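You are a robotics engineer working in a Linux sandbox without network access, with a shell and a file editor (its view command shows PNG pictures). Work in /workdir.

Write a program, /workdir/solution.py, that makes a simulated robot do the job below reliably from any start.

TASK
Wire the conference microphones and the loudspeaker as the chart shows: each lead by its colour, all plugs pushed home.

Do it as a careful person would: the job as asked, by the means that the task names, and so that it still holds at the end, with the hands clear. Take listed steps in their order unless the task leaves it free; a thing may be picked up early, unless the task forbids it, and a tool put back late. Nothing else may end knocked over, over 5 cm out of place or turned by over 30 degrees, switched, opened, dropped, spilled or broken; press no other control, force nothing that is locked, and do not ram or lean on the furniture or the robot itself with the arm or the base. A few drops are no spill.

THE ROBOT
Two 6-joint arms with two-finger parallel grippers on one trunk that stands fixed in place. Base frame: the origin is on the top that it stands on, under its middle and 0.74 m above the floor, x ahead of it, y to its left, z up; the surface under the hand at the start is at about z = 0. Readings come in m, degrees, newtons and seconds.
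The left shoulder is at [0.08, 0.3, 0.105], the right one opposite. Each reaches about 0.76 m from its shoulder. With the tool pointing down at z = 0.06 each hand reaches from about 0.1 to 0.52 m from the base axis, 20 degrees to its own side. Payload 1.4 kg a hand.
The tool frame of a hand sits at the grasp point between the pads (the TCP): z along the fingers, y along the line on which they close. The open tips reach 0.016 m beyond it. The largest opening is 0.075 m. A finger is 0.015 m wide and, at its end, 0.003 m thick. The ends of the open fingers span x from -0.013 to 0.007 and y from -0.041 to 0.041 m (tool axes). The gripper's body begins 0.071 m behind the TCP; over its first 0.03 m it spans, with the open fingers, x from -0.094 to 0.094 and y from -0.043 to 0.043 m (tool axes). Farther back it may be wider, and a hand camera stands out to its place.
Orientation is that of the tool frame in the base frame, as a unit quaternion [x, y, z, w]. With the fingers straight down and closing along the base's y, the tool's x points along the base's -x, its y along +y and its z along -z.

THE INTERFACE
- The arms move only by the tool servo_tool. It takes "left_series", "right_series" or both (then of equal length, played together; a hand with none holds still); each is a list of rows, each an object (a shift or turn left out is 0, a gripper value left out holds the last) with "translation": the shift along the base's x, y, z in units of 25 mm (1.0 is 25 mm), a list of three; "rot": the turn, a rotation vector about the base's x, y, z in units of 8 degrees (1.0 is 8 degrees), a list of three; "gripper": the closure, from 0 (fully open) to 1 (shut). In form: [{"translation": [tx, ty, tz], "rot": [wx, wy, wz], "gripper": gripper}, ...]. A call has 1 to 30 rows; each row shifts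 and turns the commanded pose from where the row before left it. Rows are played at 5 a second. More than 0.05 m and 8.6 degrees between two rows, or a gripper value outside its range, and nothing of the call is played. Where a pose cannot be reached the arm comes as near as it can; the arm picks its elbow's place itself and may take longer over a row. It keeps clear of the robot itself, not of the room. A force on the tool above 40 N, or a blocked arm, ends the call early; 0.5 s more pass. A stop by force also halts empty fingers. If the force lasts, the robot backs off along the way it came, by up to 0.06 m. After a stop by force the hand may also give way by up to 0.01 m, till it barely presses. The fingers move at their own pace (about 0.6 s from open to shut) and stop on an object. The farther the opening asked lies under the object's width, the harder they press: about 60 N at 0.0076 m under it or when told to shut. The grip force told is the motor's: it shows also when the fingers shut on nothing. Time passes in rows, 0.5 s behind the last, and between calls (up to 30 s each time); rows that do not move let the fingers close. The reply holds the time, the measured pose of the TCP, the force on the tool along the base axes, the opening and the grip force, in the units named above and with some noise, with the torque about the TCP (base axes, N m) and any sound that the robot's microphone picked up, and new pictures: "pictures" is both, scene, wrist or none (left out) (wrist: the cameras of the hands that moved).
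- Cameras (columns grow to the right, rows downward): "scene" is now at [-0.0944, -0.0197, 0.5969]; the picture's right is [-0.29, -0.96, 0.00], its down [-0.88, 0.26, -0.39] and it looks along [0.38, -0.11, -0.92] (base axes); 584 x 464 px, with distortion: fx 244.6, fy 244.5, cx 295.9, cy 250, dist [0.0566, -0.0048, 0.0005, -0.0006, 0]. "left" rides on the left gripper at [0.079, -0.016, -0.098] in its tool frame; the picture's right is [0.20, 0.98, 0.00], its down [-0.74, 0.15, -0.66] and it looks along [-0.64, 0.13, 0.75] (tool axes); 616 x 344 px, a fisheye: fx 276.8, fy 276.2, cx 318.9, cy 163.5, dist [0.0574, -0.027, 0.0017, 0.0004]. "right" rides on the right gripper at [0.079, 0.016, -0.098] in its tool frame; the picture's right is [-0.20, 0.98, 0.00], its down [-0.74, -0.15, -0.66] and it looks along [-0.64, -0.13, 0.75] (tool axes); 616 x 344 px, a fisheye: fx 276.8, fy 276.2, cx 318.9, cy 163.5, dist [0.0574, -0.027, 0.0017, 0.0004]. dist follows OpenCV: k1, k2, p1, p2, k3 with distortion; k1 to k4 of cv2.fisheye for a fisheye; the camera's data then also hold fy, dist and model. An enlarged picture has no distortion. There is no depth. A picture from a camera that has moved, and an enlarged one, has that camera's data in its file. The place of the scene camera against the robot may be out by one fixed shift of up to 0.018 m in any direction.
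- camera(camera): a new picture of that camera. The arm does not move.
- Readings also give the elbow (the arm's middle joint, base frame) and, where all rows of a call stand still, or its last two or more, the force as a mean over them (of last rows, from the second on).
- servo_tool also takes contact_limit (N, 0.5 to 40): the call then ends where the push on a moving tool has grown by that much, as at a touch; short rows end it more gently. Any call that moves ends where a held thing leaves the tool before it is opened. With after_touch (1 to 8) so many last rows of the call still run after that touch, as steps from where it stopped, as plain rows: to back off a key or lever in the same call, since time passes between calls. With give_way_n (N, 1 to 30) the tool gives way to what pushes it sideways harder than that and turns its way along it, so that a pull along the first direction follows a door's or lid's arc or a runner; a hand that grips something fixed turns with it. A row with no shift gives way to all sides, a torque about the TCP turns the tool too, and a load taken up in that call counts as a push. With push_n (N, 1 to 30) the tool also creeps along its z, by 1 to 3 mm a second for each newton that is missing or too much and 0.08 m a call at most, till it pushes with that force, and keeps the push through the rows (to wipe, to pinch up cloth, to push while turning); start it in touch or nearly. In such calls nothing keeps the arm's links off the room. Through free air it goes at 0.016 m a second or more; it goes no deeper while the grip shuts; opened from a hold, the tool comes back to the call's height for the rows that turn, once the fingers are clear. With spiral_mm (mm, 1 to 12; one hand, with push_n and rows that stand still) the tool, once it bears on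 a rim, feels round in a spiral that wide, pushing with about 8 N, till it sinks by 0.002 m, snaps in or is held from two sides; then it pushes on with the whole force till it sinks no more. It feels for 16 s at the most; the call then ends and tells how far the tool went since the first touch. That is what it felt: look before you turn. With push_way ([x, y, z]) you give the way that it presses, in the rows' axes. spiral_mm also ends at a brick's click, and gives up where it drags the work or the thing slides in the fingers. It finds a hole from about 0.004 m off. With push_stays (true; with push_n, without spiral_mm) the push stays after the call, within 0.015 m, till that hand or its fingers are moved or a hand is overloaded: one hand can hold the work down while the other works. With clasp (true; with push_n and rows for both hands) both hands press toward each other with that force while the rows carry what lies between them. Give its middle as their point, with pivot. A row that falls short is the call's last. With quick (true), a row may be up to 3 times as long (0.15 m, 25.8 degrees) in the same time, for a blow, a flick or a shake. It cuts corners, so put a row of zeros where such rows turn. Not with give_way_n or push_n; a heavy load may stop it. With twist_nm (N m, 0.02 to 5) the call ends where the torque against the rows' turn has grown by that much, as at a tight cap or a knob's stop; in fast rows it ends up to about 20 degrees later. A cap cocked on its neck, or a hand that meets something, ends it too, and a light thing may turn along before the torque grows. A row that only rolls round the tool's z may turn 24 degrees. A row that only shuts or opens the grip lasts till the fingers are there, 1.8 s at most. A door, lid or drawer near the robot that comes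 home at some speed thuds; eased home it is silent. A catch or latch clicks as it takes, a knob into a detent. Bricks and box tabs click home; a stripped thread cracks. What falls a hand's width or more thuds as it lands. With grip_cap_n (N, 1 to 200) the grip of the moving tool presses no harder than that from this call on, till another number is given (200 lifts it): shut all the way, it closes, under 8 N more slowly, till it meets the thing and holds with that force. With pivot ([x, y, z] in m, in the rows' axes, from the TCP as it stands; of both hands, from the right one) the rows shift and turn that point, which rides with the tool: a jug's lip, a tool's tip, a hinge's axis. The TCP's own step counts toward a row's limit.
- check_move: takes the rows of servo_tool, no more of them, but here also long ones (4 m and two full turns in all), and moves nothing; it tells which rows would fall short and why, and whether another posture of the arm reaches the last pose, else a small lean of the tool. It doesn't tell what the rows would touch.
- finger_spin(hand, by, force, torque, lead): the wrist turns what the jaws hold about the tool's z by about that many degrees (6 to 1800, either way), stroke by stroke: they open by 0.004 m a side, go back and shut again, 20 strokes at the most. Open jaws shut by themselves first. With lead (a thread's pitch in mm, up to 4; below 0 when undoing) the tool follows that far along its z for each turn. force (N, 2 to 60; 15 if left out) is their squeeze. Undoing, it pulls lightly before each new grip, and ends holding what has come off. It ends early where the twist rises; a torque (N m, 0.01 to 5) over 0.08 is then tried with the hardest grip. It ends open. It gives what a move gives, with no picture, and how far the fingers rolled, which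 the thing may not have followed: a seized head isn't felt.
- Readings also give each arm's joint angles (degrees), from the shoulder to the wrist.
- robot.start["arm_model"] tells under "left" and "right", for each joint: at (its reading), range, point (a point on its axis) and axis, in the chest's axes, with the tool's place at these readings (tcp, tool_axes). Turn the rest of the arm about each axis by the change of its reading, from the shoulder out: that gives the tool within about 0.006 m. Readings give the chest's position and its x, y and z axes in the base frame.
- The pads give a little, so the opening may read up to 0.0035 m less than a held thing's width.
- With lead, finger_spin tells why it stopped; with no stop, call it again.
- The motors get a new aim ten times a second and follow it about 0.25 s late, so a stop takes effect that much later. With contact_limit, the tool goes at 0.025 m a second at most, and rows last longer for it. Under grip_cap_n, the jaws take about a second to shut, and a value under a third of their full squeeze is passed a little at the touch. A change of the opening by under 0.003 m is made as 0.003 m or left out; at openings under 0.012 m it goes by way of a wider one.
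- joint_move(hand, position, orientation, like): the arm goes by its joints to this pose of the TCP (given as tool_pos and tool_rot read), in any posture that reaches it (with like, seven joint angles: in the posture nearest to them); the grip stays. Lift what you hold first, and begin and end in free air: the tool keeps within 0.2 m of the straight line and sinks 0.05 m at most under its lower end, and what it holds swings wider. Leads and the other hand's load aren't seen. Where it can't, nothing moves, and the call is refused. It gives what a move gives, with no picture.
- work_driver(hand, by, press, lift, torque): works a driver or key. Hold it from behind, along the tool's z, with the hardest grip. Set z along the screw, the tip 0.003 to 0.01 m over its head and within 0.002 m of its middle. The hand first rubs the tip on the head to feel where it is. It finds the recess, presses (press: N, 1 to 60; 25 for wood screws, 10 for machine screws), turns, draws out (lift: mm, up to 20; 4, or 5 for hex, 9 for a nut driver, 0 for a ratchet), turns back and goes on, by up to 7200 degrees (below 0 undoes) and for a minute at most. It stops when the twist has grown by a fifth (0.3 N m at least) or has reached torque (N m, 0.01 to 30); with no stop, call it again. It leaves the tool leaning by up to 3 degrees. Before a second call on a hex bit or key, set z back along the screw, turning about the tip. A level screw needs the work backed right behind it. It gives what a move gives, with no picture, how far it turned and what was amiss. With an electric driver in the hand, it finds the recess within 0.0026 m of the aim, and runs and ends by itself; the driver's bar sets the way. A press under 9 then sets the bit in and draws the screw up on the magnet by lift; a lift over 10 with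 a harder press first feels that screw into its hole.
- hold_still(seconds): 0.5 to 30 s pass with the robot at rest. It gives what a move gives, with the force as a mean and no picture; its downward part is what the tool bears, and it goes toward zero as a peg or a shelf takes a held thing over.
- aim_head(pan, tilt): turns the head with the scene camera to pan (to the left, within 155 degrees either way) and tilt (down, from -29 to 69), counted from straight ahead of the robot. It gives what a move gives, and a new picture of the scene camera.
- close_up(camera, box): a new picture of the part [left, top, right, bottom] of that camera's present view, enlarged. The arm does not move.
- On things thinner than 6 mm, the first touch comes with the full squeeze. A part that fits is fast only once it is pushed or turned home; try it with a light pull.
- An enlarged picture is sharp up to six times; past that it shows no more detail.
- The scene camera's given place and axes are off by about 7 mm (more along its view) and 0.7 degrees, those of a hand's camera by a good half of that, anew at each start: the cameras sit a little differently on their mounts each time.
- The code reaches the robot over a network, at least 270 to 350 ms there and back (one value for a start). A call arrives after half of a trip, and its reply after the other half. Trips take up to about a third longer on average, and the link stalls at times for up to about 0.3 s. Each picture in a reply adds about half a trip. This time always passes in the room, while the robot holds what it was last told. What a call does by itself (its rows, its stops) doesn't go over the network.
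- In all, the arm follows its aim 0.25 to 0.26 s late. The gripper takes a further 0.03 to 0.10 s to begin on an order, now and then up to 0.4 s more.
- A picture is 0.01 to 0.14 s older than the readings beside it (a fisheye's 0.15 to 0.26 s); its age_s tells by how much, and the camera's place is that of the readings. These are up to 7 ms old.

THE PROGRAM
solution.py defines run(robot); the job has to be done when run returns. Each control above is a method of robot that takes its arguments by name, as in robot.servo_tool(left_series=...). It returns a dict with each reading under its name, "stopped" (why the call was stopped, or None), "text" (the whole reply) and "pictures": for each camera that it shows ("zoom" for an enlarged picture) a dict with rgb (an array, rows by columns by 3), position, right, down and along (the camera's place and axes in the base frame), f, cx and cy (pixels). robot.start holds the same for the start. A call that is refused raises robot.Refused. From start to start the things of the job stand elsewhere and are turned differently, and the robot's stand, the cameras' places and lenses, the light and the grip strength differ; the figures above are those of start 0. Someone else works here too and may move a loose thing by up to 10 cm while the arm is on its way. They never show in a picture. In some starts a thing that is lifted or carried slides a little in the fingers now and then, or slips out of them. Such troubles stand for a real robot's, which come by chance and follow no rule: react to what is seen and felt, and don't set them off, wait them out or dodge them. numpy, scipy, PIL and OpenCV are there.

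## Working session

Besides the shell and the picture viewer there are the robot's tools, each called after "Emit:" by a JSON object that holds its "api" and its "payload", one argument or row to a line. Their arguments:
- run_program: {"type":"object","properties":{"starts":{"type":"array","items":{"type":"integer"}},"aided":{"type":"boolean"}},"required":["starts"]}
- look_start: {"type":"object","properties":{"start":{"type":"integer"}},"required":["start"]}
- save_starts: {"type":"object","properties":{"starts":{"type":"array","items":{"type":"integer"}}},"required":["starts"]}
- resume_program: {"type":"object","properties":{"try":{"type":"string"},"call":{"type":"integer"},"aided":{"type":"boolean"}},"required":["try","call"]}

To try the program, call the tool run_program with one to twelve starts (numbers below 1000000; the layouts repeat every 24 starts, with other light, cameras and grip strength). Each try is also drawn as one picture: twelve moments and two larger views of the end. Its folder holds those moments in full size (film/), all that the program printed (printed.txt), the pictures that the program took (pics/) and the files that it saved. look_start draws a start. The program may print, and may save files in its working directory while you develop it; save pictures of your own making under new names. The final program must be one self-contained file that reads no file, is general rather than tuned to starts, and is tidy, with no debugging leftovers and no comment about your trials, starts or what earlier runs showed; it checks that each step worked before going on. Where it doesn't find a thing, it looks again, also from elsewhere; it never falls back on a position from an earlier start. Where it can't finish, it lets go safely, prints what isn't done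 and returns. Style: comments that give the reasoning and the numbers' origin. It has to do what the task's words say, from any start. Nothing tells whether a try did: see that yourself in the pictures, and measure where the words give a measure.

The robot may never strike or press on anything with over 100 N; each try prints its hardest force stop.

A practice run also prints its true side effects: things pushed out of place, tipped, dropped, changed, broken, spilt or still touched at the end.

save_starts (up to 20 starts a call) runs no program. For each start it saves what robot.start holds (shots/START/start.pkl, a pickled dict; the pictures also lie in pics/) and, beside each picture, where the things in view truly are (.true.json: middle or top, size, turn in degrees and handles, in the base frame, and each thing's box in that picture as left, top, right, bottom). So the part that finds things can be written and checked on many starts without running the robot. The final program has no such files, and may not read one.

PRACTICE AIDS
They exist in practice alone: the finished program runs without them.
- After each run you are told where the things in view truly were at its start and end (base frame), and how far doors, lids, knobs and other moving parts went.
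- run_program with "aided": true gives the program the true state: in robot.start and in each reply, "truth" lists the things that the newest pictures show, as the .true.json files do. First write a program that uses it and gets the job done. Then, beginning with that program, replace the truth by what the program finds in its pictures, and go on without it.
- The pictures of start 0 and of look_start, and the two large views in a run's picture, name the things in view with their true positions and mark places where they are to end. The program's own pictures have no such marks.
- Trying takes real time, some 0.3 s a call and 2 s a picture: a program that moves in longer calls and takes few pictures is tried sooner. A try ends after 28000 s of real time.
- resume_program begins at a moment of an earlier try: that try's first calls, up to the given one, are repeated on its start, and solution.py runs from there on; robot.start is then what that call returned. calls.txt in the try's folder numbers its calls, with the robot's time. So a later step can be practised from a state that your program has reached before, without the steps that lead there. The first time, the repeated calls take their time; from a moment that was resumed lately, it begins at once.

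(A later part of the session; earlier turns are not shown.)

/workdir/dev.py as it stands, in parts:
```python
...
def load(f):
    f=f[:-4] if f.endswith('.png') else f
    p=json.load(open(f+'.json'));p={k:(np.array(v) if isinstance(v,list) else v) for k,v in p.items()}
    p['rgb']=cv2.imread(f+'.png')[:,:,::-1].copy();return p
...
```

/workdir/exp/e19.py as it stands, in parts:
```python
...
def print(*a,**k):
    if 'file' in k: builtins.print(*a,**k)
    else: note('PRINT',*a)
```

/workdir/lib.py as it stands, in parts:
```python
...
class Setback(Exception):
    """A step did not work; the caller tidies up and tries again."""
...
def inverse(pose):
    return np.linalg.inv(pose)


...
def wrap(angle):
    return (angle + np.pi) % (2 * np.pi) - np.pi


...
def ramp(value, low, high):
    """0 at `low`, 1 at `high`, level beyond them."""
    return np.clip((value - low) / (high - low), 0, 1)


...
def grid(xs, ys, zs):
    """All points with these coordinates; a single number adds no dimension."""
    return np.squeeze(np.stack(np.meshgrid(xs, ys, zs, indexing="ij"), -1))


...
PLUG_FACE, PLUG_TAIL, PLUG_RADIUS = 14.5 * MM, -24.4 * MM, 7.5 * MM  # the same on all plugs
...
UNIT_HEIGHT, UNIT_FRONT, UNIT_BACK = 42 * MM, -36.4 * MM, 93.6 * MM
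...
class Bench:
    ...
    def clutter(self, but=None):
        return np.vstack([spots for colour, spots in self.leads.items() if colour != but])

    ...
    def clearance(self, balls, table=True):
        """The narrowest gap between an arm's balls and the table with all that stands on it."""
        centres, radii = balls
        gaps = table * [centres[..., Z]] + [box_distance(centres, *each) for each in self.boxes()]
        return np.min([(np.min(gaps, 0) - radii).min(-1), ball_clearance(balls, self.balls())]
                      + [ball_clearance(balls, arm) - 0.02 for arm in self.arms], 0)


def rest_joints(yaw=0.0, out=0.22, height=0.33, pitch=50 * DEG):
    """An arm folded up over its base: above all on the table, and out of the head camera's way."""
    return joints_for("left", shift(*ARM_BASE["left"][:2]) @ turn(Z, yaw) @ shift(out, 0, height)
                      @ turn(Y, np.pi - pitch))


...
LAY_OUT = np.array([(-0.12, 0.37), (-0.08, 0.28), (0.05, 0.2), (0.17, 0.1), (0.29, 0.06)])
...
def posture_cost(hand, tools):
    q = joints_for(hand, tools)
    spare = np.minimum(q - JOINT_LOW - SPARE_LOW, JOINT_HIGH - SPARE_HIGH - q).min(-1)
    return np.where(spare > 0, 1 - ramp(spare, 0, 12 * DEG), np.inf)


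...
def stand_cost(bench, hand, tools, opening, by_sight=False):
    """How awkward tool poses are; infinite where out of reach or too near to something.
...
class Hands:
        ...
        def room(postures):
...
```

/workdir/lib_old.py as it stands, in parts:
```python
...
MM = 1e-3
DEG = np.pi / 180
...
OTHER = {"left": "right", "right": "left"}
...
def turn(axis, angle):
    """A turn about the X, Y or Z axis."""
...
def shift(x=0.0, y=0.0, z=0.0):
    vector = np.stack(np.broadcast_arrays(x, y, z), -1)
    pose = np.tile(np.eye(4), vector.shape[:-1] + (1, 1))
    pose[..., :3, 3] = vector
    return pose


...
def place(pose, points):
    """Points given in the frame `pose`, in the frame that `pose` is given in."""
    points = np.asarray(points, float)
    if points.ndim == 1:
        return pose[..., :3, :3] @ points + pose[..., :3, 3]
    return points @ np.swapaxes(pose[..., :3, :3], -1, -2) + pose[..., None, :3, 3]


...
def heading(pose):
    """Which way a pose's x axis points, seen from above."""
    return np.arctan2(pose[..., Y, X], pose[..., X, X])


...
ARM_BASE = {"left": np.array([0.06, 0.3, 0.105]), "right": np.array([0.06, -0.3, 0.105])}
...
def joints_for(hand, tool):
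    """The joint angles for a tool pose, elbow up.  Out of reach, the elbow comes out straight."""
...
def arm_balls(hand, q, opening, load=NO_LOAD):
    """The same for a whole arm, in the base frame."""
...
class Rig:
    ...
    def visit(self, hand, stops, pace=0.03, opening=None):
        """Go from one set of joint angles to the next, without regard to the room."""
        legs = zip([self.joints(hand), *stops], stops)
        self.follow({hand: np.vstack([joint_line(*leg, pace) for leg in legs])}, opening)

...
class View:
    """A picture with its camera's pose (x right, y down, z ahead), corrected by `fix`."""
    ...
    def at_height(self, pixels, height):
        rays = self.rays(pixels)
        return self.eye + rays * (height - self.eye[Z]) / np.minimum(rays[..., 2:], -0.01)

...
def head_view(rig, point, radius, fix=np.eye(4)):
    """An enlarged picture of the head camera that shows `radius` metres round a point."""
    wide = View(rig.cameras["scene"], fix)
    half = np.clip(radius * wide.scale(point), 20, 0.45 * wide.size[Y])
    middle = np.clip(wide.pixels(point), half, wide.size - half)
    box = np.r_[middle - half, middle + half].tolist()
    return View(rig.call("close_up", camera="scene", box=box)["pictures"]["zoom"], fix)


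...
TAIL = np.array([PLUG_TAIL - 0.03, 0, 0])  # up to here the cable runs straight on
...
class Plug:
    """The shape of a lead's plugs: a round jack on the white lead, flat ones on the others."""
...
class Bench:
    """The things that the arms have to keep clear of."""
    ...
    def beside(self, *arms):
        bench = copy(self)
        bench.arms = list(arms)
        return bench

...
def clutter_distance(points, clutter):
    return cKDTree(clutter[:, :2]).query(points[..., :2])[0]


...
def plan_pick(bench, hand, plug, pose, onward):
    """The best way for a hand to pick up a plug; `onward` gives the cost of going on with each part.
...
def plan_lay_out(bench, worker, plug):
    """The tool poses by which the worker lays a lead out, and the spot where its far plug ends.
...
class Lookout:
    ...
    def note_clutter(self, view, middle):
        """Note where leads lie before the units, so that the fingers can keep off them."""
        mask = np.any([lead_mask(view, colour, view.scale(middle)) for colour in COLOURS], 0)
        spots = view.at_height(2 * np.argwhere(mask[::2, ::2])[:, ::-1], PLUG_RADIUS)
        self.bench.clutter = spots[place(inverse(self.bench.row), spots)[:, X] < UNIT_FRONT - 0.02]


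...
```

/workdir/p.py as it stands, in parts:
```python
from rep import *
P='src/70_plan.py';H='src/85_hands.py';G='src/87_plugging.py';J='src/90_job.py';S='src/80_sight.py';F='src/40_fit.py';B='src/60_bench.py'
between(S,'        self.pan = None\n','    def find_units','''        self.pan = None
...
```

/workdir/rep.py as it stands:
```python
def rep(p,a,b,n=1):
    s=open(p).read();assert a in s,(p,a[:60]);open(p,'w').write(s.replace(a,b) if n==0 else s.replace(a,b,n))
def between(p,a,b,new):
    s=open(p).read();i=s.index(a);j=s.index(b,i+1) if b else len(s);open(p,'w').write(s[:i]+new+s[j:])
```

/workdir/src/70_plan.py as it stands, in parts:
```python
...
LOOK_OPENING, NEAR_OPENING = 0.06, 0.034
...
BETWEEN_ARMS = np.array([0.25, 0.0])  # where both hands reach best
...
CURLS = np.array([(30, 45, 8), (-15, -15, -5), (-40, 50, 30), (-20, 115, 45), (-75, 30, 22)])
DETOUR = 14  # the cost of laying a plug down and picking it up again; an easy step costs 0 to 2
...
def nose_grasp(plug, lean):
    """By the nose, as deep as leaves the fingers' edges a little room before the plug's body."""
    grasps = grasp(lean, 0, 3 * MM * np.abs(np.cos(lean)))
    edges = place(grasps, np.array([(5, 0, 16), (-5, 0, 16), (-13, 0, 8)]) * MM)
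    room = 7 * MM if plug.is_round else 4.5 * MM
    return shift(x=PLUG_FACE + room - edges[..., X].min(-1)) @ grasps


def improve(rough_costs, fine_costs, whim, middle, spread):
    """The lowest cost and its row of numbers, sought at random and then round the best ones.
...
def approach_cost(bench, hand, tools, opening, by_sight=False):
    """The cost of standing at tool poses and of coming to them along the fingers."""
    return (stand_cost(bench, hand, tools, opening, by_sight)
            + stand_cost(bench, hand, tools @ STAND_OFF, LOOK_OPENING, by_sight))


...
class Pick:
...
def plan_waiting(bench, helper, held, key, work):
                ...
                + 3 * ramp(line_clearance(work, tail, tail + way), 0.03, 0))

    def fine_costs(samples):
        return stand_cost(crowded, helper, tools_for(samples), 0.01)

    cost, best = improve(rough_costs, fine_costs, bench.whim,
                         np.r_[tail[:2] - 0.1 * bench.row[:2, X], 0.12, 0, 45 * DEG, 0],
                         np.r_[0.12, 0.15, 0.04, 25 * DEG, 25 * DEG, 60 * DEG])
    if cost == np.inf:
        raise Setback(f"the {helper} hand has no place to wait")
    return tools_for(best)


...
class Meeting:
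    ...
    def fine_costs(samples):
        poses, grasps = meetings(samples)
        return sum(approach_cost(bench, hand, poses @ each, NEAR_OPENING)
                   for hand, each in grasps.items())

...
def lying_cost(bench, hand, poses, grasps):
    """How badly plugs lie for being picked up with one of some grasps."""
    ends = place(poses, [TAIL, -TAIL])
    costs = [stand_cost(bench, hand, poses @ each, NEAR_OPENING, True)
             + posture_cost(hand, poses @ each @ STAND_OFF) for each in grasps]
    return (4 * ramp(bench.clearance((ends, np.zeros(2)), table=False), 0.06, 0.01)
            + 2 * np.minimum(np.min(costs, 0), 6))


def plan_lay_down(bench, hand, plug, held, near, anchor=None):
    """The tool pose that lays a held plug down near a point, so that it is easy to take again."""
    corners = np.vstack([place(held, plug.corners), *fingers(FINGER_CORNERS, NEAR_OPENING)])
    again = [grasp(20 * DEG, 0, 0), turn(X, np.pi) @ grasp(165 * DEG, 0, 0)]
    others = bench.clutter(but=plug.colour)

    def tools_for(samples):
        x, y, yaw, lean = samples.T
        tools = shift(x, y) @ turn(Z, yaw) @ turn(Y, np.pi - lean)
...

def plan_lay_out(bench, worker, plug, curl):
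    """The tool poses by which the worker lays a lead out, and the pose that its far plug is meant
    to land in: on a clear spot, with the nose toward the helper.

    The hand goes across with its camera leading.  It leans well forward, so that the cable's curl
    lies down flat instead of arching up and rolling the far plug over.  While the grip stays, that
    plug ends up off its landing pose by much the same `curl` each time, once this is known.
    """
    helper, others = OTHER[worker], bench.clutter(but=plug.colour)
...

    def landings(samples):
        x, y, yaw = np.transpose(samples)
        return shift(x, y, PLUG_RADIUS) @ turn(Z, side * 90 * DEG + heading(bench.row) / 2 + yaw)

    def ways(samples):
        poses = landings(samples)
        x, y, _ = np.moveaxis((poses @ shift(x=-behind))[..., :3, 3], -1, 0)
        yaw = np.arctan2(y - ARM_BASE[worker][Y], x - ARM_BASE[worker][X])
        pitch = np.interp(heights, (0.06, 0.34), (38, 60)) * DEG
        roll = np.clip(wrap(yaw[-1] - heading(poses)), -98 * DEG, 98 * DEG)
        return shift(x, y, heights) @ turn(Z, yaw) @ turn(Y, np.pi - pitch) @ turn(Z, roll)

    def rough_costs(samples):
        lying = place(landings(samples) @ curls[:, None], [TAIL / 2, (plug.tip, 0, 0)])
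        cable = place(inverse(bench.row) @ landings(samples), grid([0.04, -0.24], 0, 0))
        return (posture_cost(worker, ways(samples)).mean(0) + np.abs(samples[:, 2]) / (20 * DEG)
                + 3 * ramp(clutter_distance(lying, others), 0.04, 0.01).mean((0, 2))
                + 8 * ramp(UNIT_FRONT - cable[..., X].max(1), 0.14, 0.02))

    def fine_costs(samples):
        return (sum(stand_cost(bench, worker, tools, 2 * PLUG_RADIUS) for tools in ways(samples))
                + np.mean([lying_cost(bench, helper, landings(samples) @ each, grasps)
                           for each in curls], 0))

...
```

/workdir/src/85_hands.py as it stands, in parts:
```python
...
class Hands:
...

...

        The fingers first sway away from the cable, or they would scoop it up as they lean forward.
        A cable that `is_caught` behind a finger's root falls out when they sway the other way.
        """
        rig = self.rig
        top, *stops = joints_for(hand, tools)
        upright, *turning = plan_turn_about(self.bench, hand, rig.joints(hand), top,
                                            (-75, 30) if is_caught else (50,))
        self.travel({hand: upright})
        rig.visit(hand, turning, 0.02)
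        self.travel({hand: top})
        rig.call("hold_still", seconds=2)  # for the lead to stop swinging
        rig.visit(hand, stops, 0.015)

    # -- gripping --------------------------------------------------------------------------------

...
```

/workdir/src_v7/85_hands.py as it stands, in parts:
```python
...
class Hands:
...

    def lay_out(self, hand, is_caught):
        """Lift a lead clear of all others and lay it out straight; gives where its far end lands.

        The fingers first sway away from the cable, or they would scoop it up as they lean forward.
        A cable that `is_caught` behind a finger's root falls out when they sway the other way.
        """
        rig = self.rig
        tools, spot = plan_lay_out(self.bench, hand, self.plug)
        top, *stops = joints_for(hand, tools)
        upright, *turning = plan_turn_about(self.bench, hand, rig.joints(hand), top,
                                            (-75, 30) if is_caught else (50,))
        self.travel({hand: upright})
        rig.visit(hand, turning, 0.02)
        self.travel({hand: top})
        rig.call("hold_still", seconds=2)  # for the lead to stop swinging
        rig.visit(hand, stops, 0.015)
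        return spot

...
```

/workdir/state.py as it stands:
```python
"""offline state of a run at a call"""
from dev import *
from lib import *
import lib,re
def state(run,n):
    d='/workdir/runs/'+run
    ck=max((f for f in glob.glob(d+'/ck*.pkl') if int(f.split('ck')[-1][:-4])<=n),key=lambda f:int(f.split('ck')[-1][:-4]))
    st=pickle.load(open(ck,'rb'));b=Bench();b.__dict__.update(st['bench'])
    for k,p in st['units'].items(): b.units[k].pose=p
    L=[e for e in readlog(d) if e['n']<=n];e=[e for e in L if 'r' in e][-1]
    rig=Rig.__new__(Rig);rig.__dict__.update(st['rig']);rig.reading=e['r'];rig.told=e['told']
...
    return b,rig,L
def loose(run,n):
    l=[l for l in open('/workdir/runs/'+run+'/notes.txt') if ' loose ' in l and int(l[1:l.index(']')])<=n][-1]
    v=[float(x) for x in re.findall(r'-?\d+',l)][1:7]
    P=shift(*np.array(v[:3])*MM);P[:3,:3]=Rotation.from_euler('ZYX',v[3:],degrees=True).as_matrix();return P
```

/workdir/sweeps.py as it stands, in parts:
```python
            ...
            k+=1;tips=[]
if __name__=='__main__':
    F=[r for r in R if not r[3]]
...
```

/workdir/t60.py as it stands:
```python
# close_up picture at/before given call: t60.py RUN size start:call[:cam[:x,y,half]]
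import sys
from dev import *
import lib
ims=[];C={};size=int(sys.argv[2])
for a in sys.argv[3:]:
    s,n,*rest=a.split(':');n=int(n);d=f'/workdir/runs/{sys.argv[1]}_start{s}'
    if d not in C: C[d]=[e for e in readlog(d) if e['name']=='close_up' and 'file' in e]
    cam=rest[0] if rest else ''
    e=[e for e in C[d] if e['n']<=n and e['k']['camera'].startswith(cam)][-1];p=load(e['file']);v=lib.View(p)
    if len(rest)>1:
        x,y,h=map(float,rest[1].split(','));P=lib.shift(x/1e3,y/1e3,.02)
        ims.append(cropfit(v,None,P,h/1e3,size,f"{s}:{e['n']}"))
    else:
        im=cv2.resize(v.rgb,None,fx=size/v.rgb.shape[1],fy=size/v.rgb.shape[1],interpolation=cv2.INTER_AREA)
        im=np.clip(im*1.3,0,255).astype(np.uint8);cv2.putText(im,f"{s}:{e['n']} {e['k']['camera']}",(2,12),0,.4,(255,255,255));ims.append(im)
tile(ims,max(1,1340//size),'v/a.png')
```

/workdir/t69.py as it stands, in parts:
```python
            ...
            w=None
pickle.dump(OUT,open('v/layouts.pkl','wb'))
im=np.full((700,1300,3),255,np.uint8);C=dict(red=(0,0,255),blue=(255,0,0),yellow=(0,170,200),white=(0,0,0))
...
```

```bash
cd /workdir && grep -n "CURLS\|clutter" src/*.py | cut -c1-140 && python - <<'E'
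from rep import *
p='src/85_hands.py'
rep(p,'''    def lay_out(self, hand, is_caught):
        """Lift a lead clear of all others and lay it out straight; gives where its far end lands.
''','''    def lay_out(self, hand, tools, is_caught):
        """Lift a lead clear of all others and lay it out straight, by way of some tool poses.
''')
rep(p,'''        tools, spot = plan_lay_out(self.bench, hand, self.plug)
''','')
rep(p,'''        rig.visit(hand, stops, 0.015)
        return spot
''','''        rig.visit(hand, stops, 0.015)
''')
E
./build.sh; cat > t71.py <<'E'
# old against new lay-out plans under the recorded outcomes
import sys,re,time
from state import *
import lib_old
np.set_printoptions(precision=0,suppress=True)
OUT=pickle.load(open('v/layouts.pkl','rb'))
first={}
for o in OUT:
    if abs(o['dip'])<30 and o['x']>-100: first.setdefault((o['run'],o['n0']),o)
EMP=list(first.values());rng=np.random.default_rng(0)
def Q(o,side): return shift(o['x']*MM,side*o['y']*MM)@turn(Z,side*o['h']*DEG)
def setup(o):
    b,rig,L=state(o['run'],o['n']);ob=lib_old.Bench();ob.__dict__.update(b.__dict__);b.__dict__.pop('clutter',None);b.leads={}
    N=[int(l[1:l.index(']')]) for l in open('runs/'+o['run']+'/notes.txt') if '] loose' in l];n=min(m for m in N if m>o['n0'])
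    e=[e for e in L if e['name']=='close_up' and o['n0']<e['n']<=n and 'file' in e][0]
    v=View(load(e['file']),b.head_fix);Lookout(rig,b).note_clutter(v,v.at_height(v.size/2,0));ob.clutter=b.clutter();b.whim=ob.whim=0
    return b,ob
def score(b,w,plug,tools,Ps):
    bb=b.beside(arm_balls(w,joints_for(w,tools[-1]),.015));oth=b.clutter(but=plug.colour);bb.leads={'x':np.array([[5,5,0.]])}
    c=np.array([plan_pick(bb,OTHER[w],plug,P,{'nose':0}).cost for P in Ps]);on=np.array([clutter_distance(place(P,[TAIL/2,(0,0,0),(plug.tip,0,0)]),oth).min()<.008 for P in Ps])
    return np.array([(c<2).mean(),(c<9).mean(),on.mean(),((c<9)&~on).mean()])*100
if __name__=='__main__':
  T=[]
  for o in [o for o in EMP if o['run'].startswith('044')][int(sys.argv[1])::2]:
    b,ob=setup(o);w=o['w'];plug=Plug(o['col']);side=np.sign(ARM_BASE[OTHER[w]][Y]);S=[Q(EMP[i],side) for i in rng.choice(len(EMP),24,replace=False)]
    t=time.time();tools,F=plan_lay_out(b,w,plug,None);t=time.time()-t
    t0,spot=lib_old.plan_lay_out(ob,w,plug);v=(t0[0]-t0[-1])[:2,3];F0=shift(*spot)@turn(Z,np.arctan2(v[1],v[0]))
    t2,F2=plan_lay_out(b,w,plug,Q(o,side));S2=[shift(*rng.normal(0,.015,2))@Q(o,side)@turn(Z,rng.normal(0,10*DEG)) for _ in range(10)]
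    r=[score(b,w,plug,t0,[F0@s for s in S]),score(b,w,plug,tools,[F@s for s in S]),score(b,w,plug,t2,[F2@s for s in S2])];T.append(r)
    print(o['run'][9:],o['n'],o['col'][0],w[0],'old',F0[:2,3]*1e3,round(heading(F0)/DEG),r[0],'new',F[:2,3]*1e3,round(heading(F)/DEG),r[1],'fb',r[2],'%.1fs'%t,flush=True)
  print(np.mean(T,0))
E
sed -i 's/    if not len(b.clutter): b.clutter=np.array(\[\[5,5,0.\]\])/    b.__dict__.pop("clutter",None)/' state.py
export OMP_NUM_THREADS=1 OPENBLAS_NUM_THREADS=1; (timeout 550 python t71.py 0 > v/o0.txt 2>&1 & timeout 550 python t71.py 1 > v/o1.txt 2>&1; wait); cat v/o0.txt v/o1.txt | sed 's/\. */ /g'
```

```text
src/60_bench.py:45:    def clutter(self, but=None):
src/70_plan.py:16:CURLS = np.array([(30, 45, 8), (-15, -15, -5), (-40, 50, 30), (-20, 115, 45), (-75, 30, 22)])
src/70_plan.py:106:def clutter_distance(points, clutter):
src/70_plan.py:107:    return cKDTree(clutter[:, :2]).query(points[..., :2])[0]
src/70_plan.py:129:    clutter = bench.clutter()[line_distance(bench.clutter(), *ends) > 0.015]
src/70_plan.py:148:                  + 4 * ramp(clutter_distance(jaws, clutter).min(1), 8 * MM, 2 * MM)
src/70_plan.py:342:    others = bench.clutter(but=plug.colour)
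src/70_plan.py:353:                 + 4 * ramp(clutter_distance(poses[:, :3, 3], others), 0.05, 0.01)
src/70_plan.py:383:    helper, others = OTHER[worker], bench.clutter(but=plug.colour)
src/70_plan.py:387:    x, y, yaw = CURLS.T if curl is None else 0.5 * (CURLS - CURLS.mean(0)).T
src/70_plan.py:409:                + 3 * ramp(clutter_distance(lying, others), 0.04, 0.01).mean((0, 2))
src/80_sight.py:87:                self.note_clutter(view, middle)
src/80_sight.py:122:    def note_clutter(self, view, middle):
241 76 r l old [250 127 ] -92 [92 96 0 96 ] new [257 115 ] -92 [92 96 0 96 ] fb [100 100 0 100 ] 1 9s
241 400 w l old [241 87 ] -93 [83 92 0 92 ] new [252 -40 ] -91 [ 92 100 0 100 ] fb [100 100 0 100 ] 1 4s
242 77 r l old [251 -37 ] -88 [ 92 100 62 38 ] new [258 -35 ] -89 [ 92 100 67 33 ] fb [100 100 0 100 ] 1 4s
242 301 w l old [243 176 ] -88 [79 88 0 88 ] new [256 -38 ] -89 [ 96 100 0 100 ] fb [100 100 0 100 ] 1 4s
245 78 r l old [250 159 ] -92 [96 96 12 83 ] new [262 -5 ] -91 [100 100 8 92 ] fb [100 100 0 100 ] 1 4s
245 321 w l old [248 -16 ] -92 [ 92 100 0 100 ] new [259 -41 ] -91 [96 96 0 96 ] fb [100 100 0 100 ] 1 4s
247 67 r l old [241 -30 ] -93 [ 83 100 42 58 ] new [268 -5 ] -89 [100 100 33 67 ] fb [100 100 0 100 ] 1 8s
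247 266 w l old [251 -33 ] -90 [71 92 0 92 ] new [266 -37 ] -89 [88 92 0 92 ] fb [100 100 0 100 ] 1 9s
248 84 r l old [253 -23 ] -90 [ 96 100 4 96 ] new [263 -15 ] -90 [100 100 0 100 ] fb [100 100 0 100 ] 1 9s
248 380 w l old [250 -26 ] -91 [88 92 0 92 ] new [263 -40 ] -90 [92 92 0 92 ] fb [100 100 0 100 ] 1 4s
251 78 r l old [235 -50 ] -91 [88 96 4 92 ] new [248 -43 ] -90 [92 96 4 92 ] fb [100 100 0 100 ] 1 8s
251 356 w l old [230 -48 ] -90 [83 96 0 96 ] new [250 -41 ] -90 [ 92 100 0 100 ] fb [0 0 0 0 ] 1 2s
255 215 b r old [234 49 ] 92 [71 92 12 83 ] new [248 37 ] 91 [75 96 8 88 ] fb [100 100 0 100 ] 1 3s
255 476 y r old [ 242 -135 ] 92 [83 88 0 88 ] new [248 38 ] 91 [ 75 100 0 100 ] fb [40 80 0 80 ] 1 8s
256 200 b r old [241 29 ] 93 [75 96 0 96 ] new [257 38 ] 91 [83 96 0 96 ] fb [100 100 0 100 ] 1 3s
256 519 y r old [ 245 -171 ] 93 [75 79 0 79 ] new [255 43 ] 92 [ 83 100 0 100 ] fb [100 100 0 100 ] 1 7s
258 223 r l old [253 -28 ] -90 [88 96 0 96 ] new [263 -4 ] -90 [92 92 0 92 ] fb [100 100 0 100 ] 1 4s
258 459 w l old [247 -14 ] -91 [ 96 100 0 100 ] new [263 -39 ] -90 [ 96 100 0 100 ] fb [100 100 0 100 ] 1 6s
259 233 b r old [ 248 -170 ] 89 [92 92 4 88 ] new [257 40 ] 90 [75 92 17 79 ] fb [100 100 0 100 ] 1 3s
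259 510 y r old [243 24 ] 90 [ 83 100 0 100 ] new [255 40 ] 90 [92 96 0 96 ] fb [100 100 0 100 ] 1 3s
260 225 b l old [224 144 ] -134 [62 75 4 71 ] new [215 127 ] -112 [50 92 0 92 ] fb [ 60 100 0 100 ] 1 3s
260 473 w l old [226 146 ] -133 [67 75 0 75 ] new [234 152 ] -112 [75 83 0 83 ] fb [10 30 0 30 ] 1 8s
263 77 y l old [223 158 ] -130 [46 71 50 38 ] new [210 156 ] -113 [58 79 29 54 ] fb [100 100 40 60 ] 1 7s
263 373 b l old [233 172 ] -136 [42 67 0 67 ] new [213 156 ] -113 [62 83 0 83 ] fb [100 100 0 100 ] 1 8s
263 624 r l old [225 175 ] -135 [46 67 0 67 ] new [211 156 ] -113 [62 88 0 88 ] fb [ 0 10 0 10 ] 1 6s
[[79 90 8 83 ]
 [84 95 7 88 ]
 [84 89 2 87 ]]
241 192 b r old [ 244 -126 ] 88 [92 96 4 92 ] new [247 43 ] 90 [ 88 100 8 92 ] fb [ 90 100 0 100 ] 1 5s
241 541 y r old [230 51 ] 91 [ 88 100 0 100 ] new [247 44 ] 90 [ 96 100 0 100 ] fb [ 50 100 0 100 ] 1 9s
242 194 b r old [236 50 ] 92 [83 92 4 88 ] new [251 43 ] 91 [88 92 8 83 ] fb [100 100 0 100 ] 1 8s
242 416 y r old [248 -97 ] 92 [79 83 0 83 ] new [258 43 ] 91 [ 96 100 0 100 ] fb [ 90 100 0 100 ] 2 1s
245 213 b r old [254 38 ] 89 [100 100 0 100 ] new [262 36 ] 89 [100 100 0 100 ] fb [100 100 0 100 ] 1 4s
245 431 y r old [251 25 ] 89 [ 92 100 0 100 ] new [259 39 ] 90 [96 96 0 96 ] fb [100 100 0 100 ] 1 9s
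247 158 b r old [250 23 ] 92 [ 92 100 0 100 ] new [268 32 ] 91 [ 96 100 0 100 ] fb [100 100 0 100 ] 1 4s
247 414 y r old [251 17 ] 92 [83 92 0 92 ] new [260 41 ] 91 [75 92 0 92 ] fb [100 100 0 100 ] 1 9s
248 195 b r old [252 32 ] 90 [ 96 100 0 100 ] new [265 36 ] 90 [ 96 100 0 100 ] fb [ 80 100 0 100 ] 1 7s
248 489 y r old [252 33 ] 89 [92 92 0 92 ] new [259 40 ] 90 [92 92 0 92 ] fb [ 80 100 0 100 ] 1 5s
251 247 b r old [246 24 ] 91 [ 88 100 0 100 ] new [248 36 ] 91 [ 88 100 0 100 ] fb [100 100 0 100 ] 1 6s
255 75 r l old [228 240 ] -88 [50 67 50 25 ] new [248 -20 ] -89 [ 96 100 25 75 ] fb [80 90 0 90 ] 1 9s
255 331 w l old [248 -22 ] -90 [88 96 0 96 ] new [254 -39 ] -89 [ 83 100 0 100 ] fb [100 100 0 100 ] 1 3s
256 85 r l old [229 -25 ] -93 [79 96 12 83 ] new [253 -39 ] -89 [ 88 100 17 83 ] fb [ 90 100 0 100 ] 1 3s
256 323 w l old [237 -53 ] -92 [79 92 0 92 ] new [250 -43 ] -90 [83 96 25 71 ] fb [100 100 0 100 ] 2 0s
258 75 b r old [254 36 ] 89 [88 96 12 83 ] new [263 13 ] 90 [92 92 8 88 ] fb [ 60 100 0 100 ] 1 9s
258 334 y r old [252 34 ] 89 [88 96 0 96 ] new [264 37 ] 90 [96 96 0 96 ] fb [100 100 0 100 ] 1 3s
259 82 r r old [247 31 ] 89 [ 92 100 4 96 ] new [254 40 ] 90 [ 96 100 4 96 ] fb [ 90 100 10 90 ] 1 9s
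259 386 w l old [248 85 ] -91 [92 92 0 92 ] new [256 -42 ] -91 [71 92 0 92 ] fb [100 100 0 100 ] 1 9s
260 82 y l old [225 145 ] -134 [50 83 58 29 ] new [213 126 ] -112 [42 83 21 62 ] fb [100 100 0 100 ] 1 7s
260 338 r l old [227 147 ] -131 [62 79 0 79 ] new [248 167 ] -112 [88 92 0 92 ] fb [100 100 0 100 ] 1 8s
260 637 w l old [227 146 ] -132 [71 75 0 75 ] new [249 171 ] -112 [75 88 0 88 ] fb [0 0 0 0 ] 1 8s
263 190 y l old [233 182 ] -132 [50 58 21 38 ] new [209 154 ] -113 [58 79 33 50 ] fb [50 70 40 30 ] 1 6s
263 506 r l old [224 174 ] -135 [38 67 0 67 ] new [212 155 ] -113 [58 83 0 83 ] fb [ 0 30 0 30 ] 1 7s
[[80 90 7 83 ]
 [85 95 6 89 ]
 [82 91 2 89 ]]
```

```bash
cd /workdir && cat > t72.py <<'E'
from t71 import *
np.set_printoptions(precision=1,suppress=True,linewidth=200)
def show(run,n,cands):
    o=[o for o in OUT if o['run']==run and o['n']==n][0];b,ob=setup(o);w=o['w'];print(run,n,'curl %.0f %.0f %.0f'%(o['x'],o['y'],o['h']))
    behind,heights=LAY_OUT.T
    for x0,y0,h in cands:
        F=shift(x0,y0,PLUG_RADIUS)@turn(Z,h*DEG);x,y,_=(F@shift(x=-behind))[:,:3,3].T
        yaw=np.arctan2(y-ARM_BASE[w][Y],x-ARM_BASE[w][X]);pitch=np.interp(heights,(.06,.34),(38,60))*DEG;roll=np.clip(wrap(yaw[-1]-heading(F)),-98*DEG,98*DEG)
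        T=shift(x,y,heights)@turn(Z,yaw)@turn(Y,np.pi-pitch)@turn(Z,roll);P=F@Q(o,-1);bb=copy(b);bb.leads={'x':np.zeros((0,3))}
        print(x0,y0,h,'post',posture_cost(w,T),'stand',stand_cost(b,w,T,.015),'B',P[:2,3]*1e3,round(heading(P)/DEG),'pick %.1f'%plan_pick(bb,'right',Plug(o['col']),P,{'nose':0}).cost,'qend',np.round(joints_for(w,T[-1])/DEG))
show('044_start242',77,[(.25,-.04,-90),(.25,.05,-90),(.25,.12,-90),(.25,.2,-90),(.29,.12,-90),(.2,.12,-90)])
show('044_start263',506,[(.21,.155,-113),(.25,.16,-100),(.28,.2,-100),(.28,.2,-90),(.25,.16,-90)])
show('044_start263',624,[(.21,.155,-113),(.17,.2,-113),(.15,.22,-130),(.2,.25,-130)])
E
python t72.py
```

```text
044_start242 77 curl 17 62 14
0.25 -0.04 -90 post [0.  0.  0.  0.  0.1] stand [0.  0.  0.  0.  0.1] B [188.  -57.2] -104 pick 3.1 qend [-37. -51. 158.  37.  14. -57.]
0.25 0.05 -90 post [0.  0.  0.  0.  0.3] stand [0.  0.  0.  0.  1.7] B [188.   32.8] -104 pick 0.0 qend [-15. -55. 161.  40.  16. -76.]
0.25 0.12 -90 post [0.  0.  0.  0.  0.2] stand [0.  0.  0.  0.5 0.2] B [188.  102.8] -104 pick 0.0 qend [  9. -47. 159.  31.  13. -81.]
0.25 0.2 -90 post [0. 0. 0. 0. 0.] stand [0. 0. 0. 0. 0.] B [188.  182.8] -104 pick 0.0 qend [ 30. -31. 154.  19.   9. -86.]
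0.29 0.12 -90 post [0. 0. 0. 0. 0.] stand [0. 0. 0. 0. 0.] B [228.  102.8] -104 pick 0.0 qend [  9. -35. 156.  22.  10. -85.]
0.2 0.12 -90 post [0.  0.  0.  0.  0.3] stand [ 0.  0.  0. inf inf] B [138.  102.8] -104 pick 0.0 qend [  7. -60. 161.  46.  19. -72.]
044_start263 506 curl -54 71 52
0.21 0.155 -113 post [0. 0. 0. 0. 0.] stand [0. 0. 0. 0. 0.] B [166.2 232.2] -165 pick inf qend [ 11. -24. 151.  16.   8. -87.]
0.25 0.16 -100 post [0. 0. 0. 0. 0.] stand [0. 0. 0. 0. 0.] B [189.9 225.4] -152 pick 2.1 qend [ 17. -27. 153.  17.   9. -87.]
0.28 0.2 -100 post [0. 0. 0. 0. 0.] stand [0. 0. 0. 0. 0.] B [219.9 265.4] -152 pick 3.3 qend [ 23. -14. 145.  12.   7. -89.]
0.28 0.2 -90 post [0. 0. 0. 0. 0.] stand [0. 0. 0. 0. 0.] B [209.5 254. ] -142 pick 1.4 qend [ 27. -24. 151.  16.   8. -87.]
0.25 0.16 -90 post [0. 0. 0. 0. 0.] stand [0.  0.  0.  0.4 0. ] B [179.5 214. ] -142 pick 2.7 qend [ 20. -39. 157.  25.  11. -84.]
044_start263 624 curl -35 -107 -33
0.21 0.155 -113 post [0. 0. 0. 0. 0.] stand [0. 0. 0. 0. 0.] B [321.8 145.4] -80 pick inf qend [ 11. -24. 151.  16.   8. -87.]
0.17 0.2 -113 post [ 0.  0. inf  0.  0.] stand [0.  0.  inf 0.9 0. ] B [281.8 190.4] -80 pick inf qend [ 23. -28. 153.  18.   9. -87.]
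0.15 0.22 -130 post [inf inf inf  0.  0.] stand [inf inf inf  0.  0.] B [254.2 178.2] -97 pick 1.2 qend [ 15. -19. 148.  13.   7. -88.]
0.2 0.25 -130 post [inf inf  0.  0.  0.] stand [inf inf  0.  0.  0.] B [304.2 208.2] -97 pick 2.6 qend [ 18.  -4. 137.  10.   6. -91.]
```

```bash
cd /workdir && python - <<'E'
from rep import *
p='src/70_plan.py'
between(p,'    costs = [stand_cost(bench, hand, poses @ each','def plan_lay_down(','''    costs = [approach_cost(bench, hand, poses @ each, NEAR_OPENING, True) for each in grasps]
    return (4 * ramp(bench.clearance((ends, np.zeros(2)), table=False), 0.06, 0.01)
            + np.minimum(np.min(costs, 0), 14))


''')
between(p,'def plan_lay_out(','    def landings(samples):','''def plan_lay_out(bench, worker, plug, seen):
    """The tool poses by which the worker lays a lead out, and the pose that its far plug is meant
    to land in: on a clear spot, with the nose toward the helper.

    The hand goes across with its camera leading.  It leans well forward, so that the cable's curl
    lies down flat instead of arching up and rolling the far plug over.  While the grip stays the
    same, that plug will miss its landing pose much as it has been `seen` to do.
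    """
    helper, others = OTHER[worker], bench.clutter(but=plug.colour)
    crowded = bench.beside(arm_balls(worker, rest_joints(), 0))
    grasps = [turn(X, np.pi) @ nose_grasp(plug, 210 * DEG)]
    behind, heights = LAY_OUT.T[..., None]
    side = np.sign(ARM_BASE[helper][Y])
    x, y, yaw = np.transpose(0.4 * (CURLS - CURLS.mean(0))[:4] if seen else CURLS)
    curls = shift(x * MM, side * y * MM) @ turn(Z, side * yaw * DEG)
    if seen:
        curls = np.vstack([shift(*each[:2, 3]) @ curls @ turn(Z, heading(each)) for each in seen])
        grasps.append(nose_grasp(plug, -25 * DEG))

''')
rep(p,"+ 3 * ramp(clutter_distance(lying, others), 0.04, 0.01).mean((0, 2))","+ 6 * ramp(clutter_distance(lying, others).min(2), 0.04, 0.01).mean(0)")
E
./build.sh; sed -i 's/plan_lay_out(b,w,plug,None)/plan_lay_out(b,w,plug,[])/; s/plan_lay_out(b,w,plug,Q(o,side))/plan_lay_out(b,w,plug,[Q(o,side)])/' t71.py
export OMP_NUM_THREADS=1 OPENBLAS_NUM_THREADS=1; (timeout 570 python t71.py 0 > v/o0.txt 2>&1 & timeout 570 python t71.py 1 > v/o1.txt 2>&1; wait); cat v/o0.txt v/o1.txt | sed 's/\. */ /g; s/old.*new//'
```

```text
241 76 r l  [240 103 ] -96 [79 96 0 96 ] fb [100 100 0 100 ] 1 7s
241 400 w l  [259 189 ] -91 [88 88 0 88 ] fb [100 100 0 100 ] 1 7s
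242 77 r l  [200 -40 ] -101 [62 83 21 67 ] fb [100 100 0 100 ] 1 7s
242 301 w l  [262 -34 ] -88 [ 96 100 0 100 ] fb [100 100 0 100 ] 1 6s
245 78 r l  [267 106 ] -91 [ 96 100 0 100 ] fb [100 100 0 100 ] 1 6s
245 321 w l  [262 -27 ] -89 [ 96 100 0 100 ] fb [100 100 0 100 ] 1 7s
247 67 r l  [279 24 ] -88 [ 96 100 25 75 ] fb [100 100 0 100 ] 1 7s
247 266 w l  [270 -28 ] -88 [88 92 0 92 ] fb [100 100 0 100 ] 1 7s
248 84 r l  [266 -16 ] -90 [100 100 0 100 ] fb [100 100 0 100 ] 1 6s
248 380 w l  [264 -26 ] -89 [92 92 0 92 ] fb [100 100 0 100 ] 1 7s
251 78 r l  [266 -4 ] -89 [92 96 0 96 ] fb [100 100 0 100 ] 1 6s
251 356 w l  [244 206 ] -89 [79 92 0 92 ] fb [0 0 0 0 ] 1 7s
255 215 b r  [ 254 -102 ] 91 [88 92 0 92 ] fb [100 100 0 100 ] 1 8s
255 476 y r  [ 251 -184 ] 91 [88 88 0 88 ] fb [50 90 0 90 ] 1 9s
256 200 b r  [260 26 ] 89 [88 96 0 96 ] fb [100 100 0 100 ] 1 7s
256 519 y r  [256 38 ] 90 [ 88 100 0 100 ] fb [ 90 100 0 100 ] 1 8s
258 223 r l  [267 4 ] -90 [92 92 0 92 ] fb [100 100 0 100 ] 1 7s
258 459 w l  [263 -22 ] -89 [100 100 0 100 ] fb [100 100 0 100 ] 1 8s
259 233 b r  [ 259 -133 ] 89 [92 92 0 92 ] fb [100 100 0 100 ] 1 7s
259 510 y r  [259 30 ] 89 [96 96 0 96 ] fb [100 100 0 100 ] 1 9s
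260 225 b l  [266 186 ] -112 [88 92 0 92 ] fb [ 90 100 0 100 ] 1 6s
260 473 w l  [255 171 ] -112 [75 83 0 83 ] fb [20 60 0 60 ] 1 6s
263 77 y l  [233 193 ] -105 [62 83 46 42 ] fb [100 100 0 100 ] 1 5s
263 373 b l  [220 165 ] -109 [71 88 0 88 ] fb [100 100 0 100 ] 1 8s
263 624 r l  [232 175 ] -113 [79 92 0 92 ] fb [10 20 0 20 ] 1 5s
[[79 90 8 83 ]
 [87 93 4 90 ]
 [86 91 0 91 ]]
241 192 b r  [239 -90 ] 93 [88 96 0 96 ] fb [70 90 0 90 ] 1 7s
241 541 y r  [260 38 ] 88 [100 100 0 100 ] fb [ 40 100 0 100 ] 1 7s
242 194 b r  [203 59 ] 98 [58 88 0 88 ] fb [100 100 0 100 ] 1 7s
242 416 y r  [258 33 ] 89 [ 96 100 0 100 ] fb [100 100 0 100 ] 1 7s
245 213 b r  [265 31 ] 88 [100 100 0 100 ] fb [100 100 0 100 ] 1 7s
245 431 y r  [265 32 ] 88 [96 96 0 96 ] fb [100 100 0 100 ] 1 7s
247 158 b r  [269 31 ] 90 [ 96 100 0 100 ] fb [100 100 0 100 ] 1 7s
247 414 y r  [269 30 ] 90 [88 92 0 92 ] fb [ 70 100 0 100 ] 1 7s
248 195 b r  [265 28 ] 89 [ 96 100 0 100 ] fb [80 90 0 90 ] 1 7s
248 489 y r  [265 31 ] 89 [92 92 0 92 ] fb [100 100 0 100 ] 1 7s
251 247 b r  [253 43 ] 90 [92 96 0 96 ] fb [100 100 0 100 ] 1 7s
255 75 r l  [260 33 ] -87 [ 92 100 4 96 ] fb [ 90 100 0 100 ] 1 7s
255 331 w l  [258 -35 ] -88 [ 92 100 0 100 ] fb [100 100 0 100 ] 2 8s
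256 85 r l  [267 -17 ] -88 [ 92 100 12 88 ] fb [100 100 0 100 ] 1 7s
256 323 w l  [248 209 ] -88 [79 83 0 83 ] fb [100 100 0 100 ] 1 8s
258 75 b r  [271 12 ] 89 [92 92 8 88 ] fb [100 100 0 100 ] 1 7s
258 334 y r  [264 28 ] 89 [92 96 0 96 ] fb [100 100 0 100 ] 1 7s
259 82 r r  [266 29 ] 89 [100 100 0 100 ] fb [100 100 0 100 ] 1 7s
259 386 w l  [256 -36 ] -89 [75 92 0 92 ] fb [100 100 0 100 ] 1 7s
260 82 y l  [201 87 ] -107 [33 54 4 54 ] fb [100 100 0 100 ] 1 6s
260 338 r l  [258 172 ] -112 [92 92 0 92 ] fb [100 100 0 100 ] 1 7s
260 637 w l  [260 176 ] -112 [75 83 0 83 ] fb [0 0 0 0 ] 1 7s
263 190 y l  [222 180 ] -105 [62 83 42 46 ] fb [50 80 0 80 ] 1 6s
263 506 r l  [231 175 ] -113 [79 83 0 83 ] fb [10 40 0 40 ] 1 6s
[[80 90 7 83 ]
 [86 92 3 90 ]
 [84 92 0 92 ]]
```

```bash
cd /workdir && python - <<'E'
from rep import *
p='src/70_plan.py'
between(p,'        return (posture_cost(worker, ways(samples)).mean(0)','    def fine_costs(samples):\n        return (sum(stand_cost(bench, worker','''        room = UNIT_FRONT - cable[..., X].max(1)
        caution = np.abs(samples[:, 2]) / (20 * DEG) + 4 * ramp(room, 0.14, 0.08)
        return (posture_cost(worker, ways(samples)).mean(0) + (0.25 if seen else 1) * caution
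                + 6 * ramp(clutter_distance(lying, others).min(2), 0.04, 0.01).mean(0)
                + 8 * ramp(room, 0.08, 0.02))

''')
rep(p,"lying_cost(bench, helper, landings","lying_cost(crowded, helper, landings")
rep(p,"        grasps.append(nose_grasp(plug, -25 * DEG))\n","        grasps += [nose_grasp(plug, -25 * DEG), *turn(X, np.array([-18, 18]) * DEG) @ grasps[0]]\n")
E
./build.sh; cat > t73.py <<'E'
from t71 import *
for o in [o for o in OUT if o['run'][9:] in('260','263','140','143','164') and abs(o['dip'])<30 and o['x']>-100][int(sys.argv[1])::4]:
    b,ob=setup(o);w=o['w'];plug=Plug(o['col']);side=np.sign(ARM_BASE[OTHER[w]][Y]);t=time.time()
    t2,F2=plan_lay_out(b,w,plug,[Q(o,side)]);t=time.time()-t;S2=[shift(*rng.normal(0,.012,2))@Q(o,side)@turn(Z,rng.normal(0,8*DEG)) for _ in range(10)]
    print(o['run'][9:],o['n'],o['col'][0],'curl %.0f %.0f %.0f'%(o['x'],o['y'],o['h']),F2[:2,3]*1e3,round(heading(F2)/DEG),score(b,w,plug,t2,[F2@s for s in S2]),'%.1f'%t)
E
export OMP_NUM_THREADS=1 OPENBLAS_NUM_THREADS=1; (timeout 570 python t73.py 0 > v/o0.txt 2>&1 & timeout 570 python t73.py 2 > v/o1.txt 2>&1; wait); cat v/o0.txt v/o1.txt | sed 's/\. */ /g'
```

```text
140 81 y curl -30 16 27 [234 68 ] -112 [100 100 0 100 ] 4 1
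140 411 r curl -34 19 34 [254 168 ] -110 [100 100 0 100 ] 3 4
143 100 y curl 21 -31 5 [316 191 ] -134 [100 100 10 90 ] 4 0
164 188 b curl -28 45 42 [270 200 ] -92 [100 100 0 100 ] 3 6
164 370 r curl 22 -42 5 [242 297 ] -111 [100 100 0 100 ] 4 0
164 622 r curl 26 -42 -62 [142 150 ] -146 [100 100 0 100 ] 4 5
260 225 b curl -16 34 40 [245 208 ] -89 [ 90 100 0 100 ] 3 8
260 493 w curl -54 -122 -32 [203 220 ] -118 [10 60 0 60 ] 2 1
260 533 w curl -50 -121 -30 [202 229 ] -114 [ 0 40 0 40 ] 1 9
260 667 w curl -87 -42 111 [202 168 ] -112 [0 0 0 0 ] 0 9
263 77 y curl -40 9 33 [252 237 ] -81 [ 90 100 0 100 ] 3 2
263 230 y curl -36 52 44 [273 268 ] -68 [100 100 0 100 ] 2 8
263 506 r curl -54 71 52 [229 151 ] -113 [ 0 40 0 40 ] 1 5
263 546 r curl 16 42 4 [297 247 ] -113 [100 100 0 100 ] 4 1
263 644 r curl -80 23 52 [228 151 ] -115 [30 90 0 90 ] 2 3
263 684 r curl -71 33 48 [237 159 ] -115 [40 60 0 60 ] 2 3
140 174 y curl 8 -13 15 [212 111 ] -105 [100 100 0 100 ] 3 9
143 78 y curl 18 15 25 [233 281 ] -79 [100 100 0 100 ] 3 8
143 122 y curl -4 -46 13 [293 182 ] -136 [100 100 10 90 ] 3 9
164 350 r curl 33 -29 3 [263 310 ] -113 [100 100 0 100 ] 3 8
164 602 r curl 14 -72 -74 [116 130 ] -154 [100 100 0 100 ] 3 8
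164 642 r curl 4 -44 -99 [360 315 ] -112 [0 0 0 0 ] 1 5
260 473 w curl -50 -121 -29 [201 220 ] -116 [10 60 0 60 ] 3 1
260 513 w curl -48 -125 -29 [198 220 ] -116 [20 60 0 60 ] 2 2
260 647 w curl -81 -41 108 [234 200 ] -112 [0 0 0 0 ] 0 9
260 687 w curl -87 -44 111 [223 217 ] -112 [0 0 0 0 ] 0 9
263 190 y curl -46 34 50 [277 250 ] -66 [ 90 100 0 100 ] 2 7
263 257 y curl -3 2 24 [231 278 ] -81 [100 100 0 100 ] 3 5
263 526 r curl -62 75 57 [367 321 ] -113 [0 0 0 0 ] 1 3
263 624 r curl -35 -107 -33 [180 192 ] -128 [10 50 0 50 ] 3 9
263 664 r curl -70 23 47 [241 163 ] -113 [ 90 100 0 100 ] 2 4
```

```bash
cd /workdir && python - <<'E'
from rep import *
p='src/70_plan.py'
between(p,'''    def rough_costs(samples):
        lying = place''','    cost, best = improve(rough_costs, fine_costs, bench.whim, np.r_[BETWEEN_ARMS, 0]','''    def room(samples):  # between the cable and the units
        cable = place(inverse(bench.row) @ landings(samples), grid([0.04, -0.24], 0, 0))
        return UNIT_FRONT - cable[..., X].max(1)

    def rough_costs(samples):
        lying = landings(samples) @ curls[:, None]
        free = clutter_distance(place(lying, [TAIL / 2, (plug.tip, 0, 0)]), others).min(2)
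        reach = np.min([posture_cost(helper, lying @ each) for each in grasps], 0)
        return (posture_cost(worker, ways(samples)).mean(0) + 8 * ramp(room(samples), 0.08, 0.02)
                + np.mean(6 * ramp(free, 0.04, 0.01) + np.isinf(reach), 0))

    def fine_costs(samples):
        daring = np.abs(samples[:, 2]) / (20 * DEG) + 4 * ramp(room(samples), 0.14, 0.08)
        return (sum(stand_cost(bench, worker, tools, 2 * PLUG_RADIUS) for tools in ways(samples))
                + np.mean([lying_cost(crowded, helper, landings(samples) @ each, grasps)
                           for each in curls], 0) + (0.4 if seen else 1) * daring)

''')
E
./build.sh
export OMP_NUM_THREADS=1 OPENBLAS_NUM_THREADS=1; (timeout 570 python t73.py 0 > v/o0.txt 2>&1 & timeout 570 python t73.py 2 > v/o1.txt 2>&1; wait); cat v/o0.txt v/o1.txt | sed 's/\. */ /g' | grep -v "100 0 100"; (timeout 400 python t71.py 0 > v/o0.txt 2>&1 & timeout 400 python t71.py 1 > v/o1.txt 2>&1; wait); tail -qn3 v/o0.txt v/o1.txt
```

```text
260 667 w curl -87 -42 111 [222 143 ] -104 [0 0 0 0 ] 1 4
143 122 y curl -4 -46 13 [292 180 ] -135 [100 100 10 90 ] 3 9
164 642 r curl 4 -44 -99 [324 338 ] -112 [0 0 0 0 ] 1 6
260 647 w curl -81 -41 108 [226 145 ] -109 [0 0 0 0 ] 1 5
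260 687 w curl -87 -44 111 [221 141 ] -105 [0 0 0 0 ] 1 4
[[79. 90.  8. 83.]
 [88. 95.  4. 92.]
 [95. 96.  0. 96.]]
[[80. 90.  7. 83.]
 [87. 93.  3. 90.]
 [93. 95.  0. 95.]]
```

```bash
cd /workdir && python - <<'E'
from rep import *
p='src/70_plan.py'
between(p,"    x, y, yaw = np.transpose(0.4","    def landings(samples):",'''
    def curled(rows):
        x, y, yaw = np.transpose(rows)
        return shift(x * MM, side * y * MM) @ turn(Z, side * yaw * DEG)

    curls = curled(CURLS)
    if seen:
        scatter = curled(0.4 * (CURLS[:4] - CURLS.mean(0)))
        curls = np.vstack([shift(*each[:2, 3]) @ scatter @ turn(Z, heading(each))
                           for each in seen[-2:]] + [curled([CURLS.mean(0)])])
        grasps += [nose_grasp(plug, -25 * DEG), *turn(X, np.array([-18, 18]) * DEG) @ grasps[0]]

''')
rep(p,'''    if cost == np.inf:
        raise Setback("there is no place to lay the lead out")''','''    if cost == np.inf or len(seen) > 1 and cost > 0.85 * DETOUR:
        raise Setback("there is no place to lay the lead out with this grip")''')
rep(p,"np.minimum(np.min(costs, 0), 14))","np.minimum(np.min(costs, 0), DETOUR))")
E
./nn.sh 044 251:630:812; python t60.py 044 440 251:24:scene:260,-260,160 251:631:scene:260,-260,160 251:678:scene:230,-190,130 251:689:scene:230,-190,130 251:748:scene:240,-240,150 251:812:scene:300,-300,140
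```

```text
== 251: [630] CONNECT yellow t=1552 [631] loose [310 -294 7](-26,1,-3) [278 -349 7](-26,0,-2) [631] pick right body cost 8.3 lean 20 t=1552 [642] take right body 16.0 [-4.3 0.7 13. ] lean 20 [643] pass_to left nose t=1584 [653] take left nose 10.4 [1.6 -0.8 35.5] lean -90 [653] let_go right t=1609 [655] pass_to right body t=1613 [666] take right body 14.0 [1.6 0.2 9.1] lean 129 [666] let_go left t=1639 [670] lay_out right t=1648 [678] loose [203 -134 16](99,41,-60) [678] SETBACK far the yellow cable is caught on a finger [680] lay_out right t=1684 [689] loose [214 -164 22](118,56,-4) [689] SETBACK far the yellow cable is caught on a finger [691] lay_out right t=1724 [699] loose [236 -227 16](106,48,-5) [699] fetch_knotted_end right t=1761 [701] loose [236 -283 17](97,57,-51) [701] SETBACK far the yellow plug cannot be got at [703] lay_out right t=1767 [712] loose [206 -121 16](101,40,-60) [712] fetch_knotted_end right t=1808 [714] loose [224 -182 11](109,-1,41) [714] pick left nose cost 1.4 lean -150 t=1814 [733] take left body 14.0 [3.6 1.8 12.4] lean 176 [735] SETBACK far the yellow lead has a knot [736] let_go left t=1866 [740] lay_out right t=1875 [748] loose [240 -198 8](120,21,-2) [748] SETBACK far the yellow plug cannot be got at [751] lay_out right t=1914 [760] loose [185 -101 16](123,47,-42) [760] SETBACK far the yellow plug cannot be got at [762] lay_out right t=1952 [771] loose [244 -96 16](104,43,-53) [771] fetch_knotted_end right t=1990 [773] loose [250 -150 7](128,-2,1) [773] pick left nose cost 0.6 lean -150 t=1995 [792] take left body 14.0 [3.1 -2. 15.6] lean 160 [794] SETBACK far the yellow lead has a knot [795] SETBACK the yellow lead has a knot [796] PRINT Setback with the yellow lead: the yellow lead ha [796] lay_down left t=2042 [798] let_go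 left t=2051 [801] lay_down right t=2060 [803] let_go right t=2070 [811] CONNECT yellow t=2081 [811] END 6 t=2081 [812] PRINT Not done: the yellow lead is not home in CLERK I [812] PRINT Not done: the yellow lead is not home in GUEST O 
```

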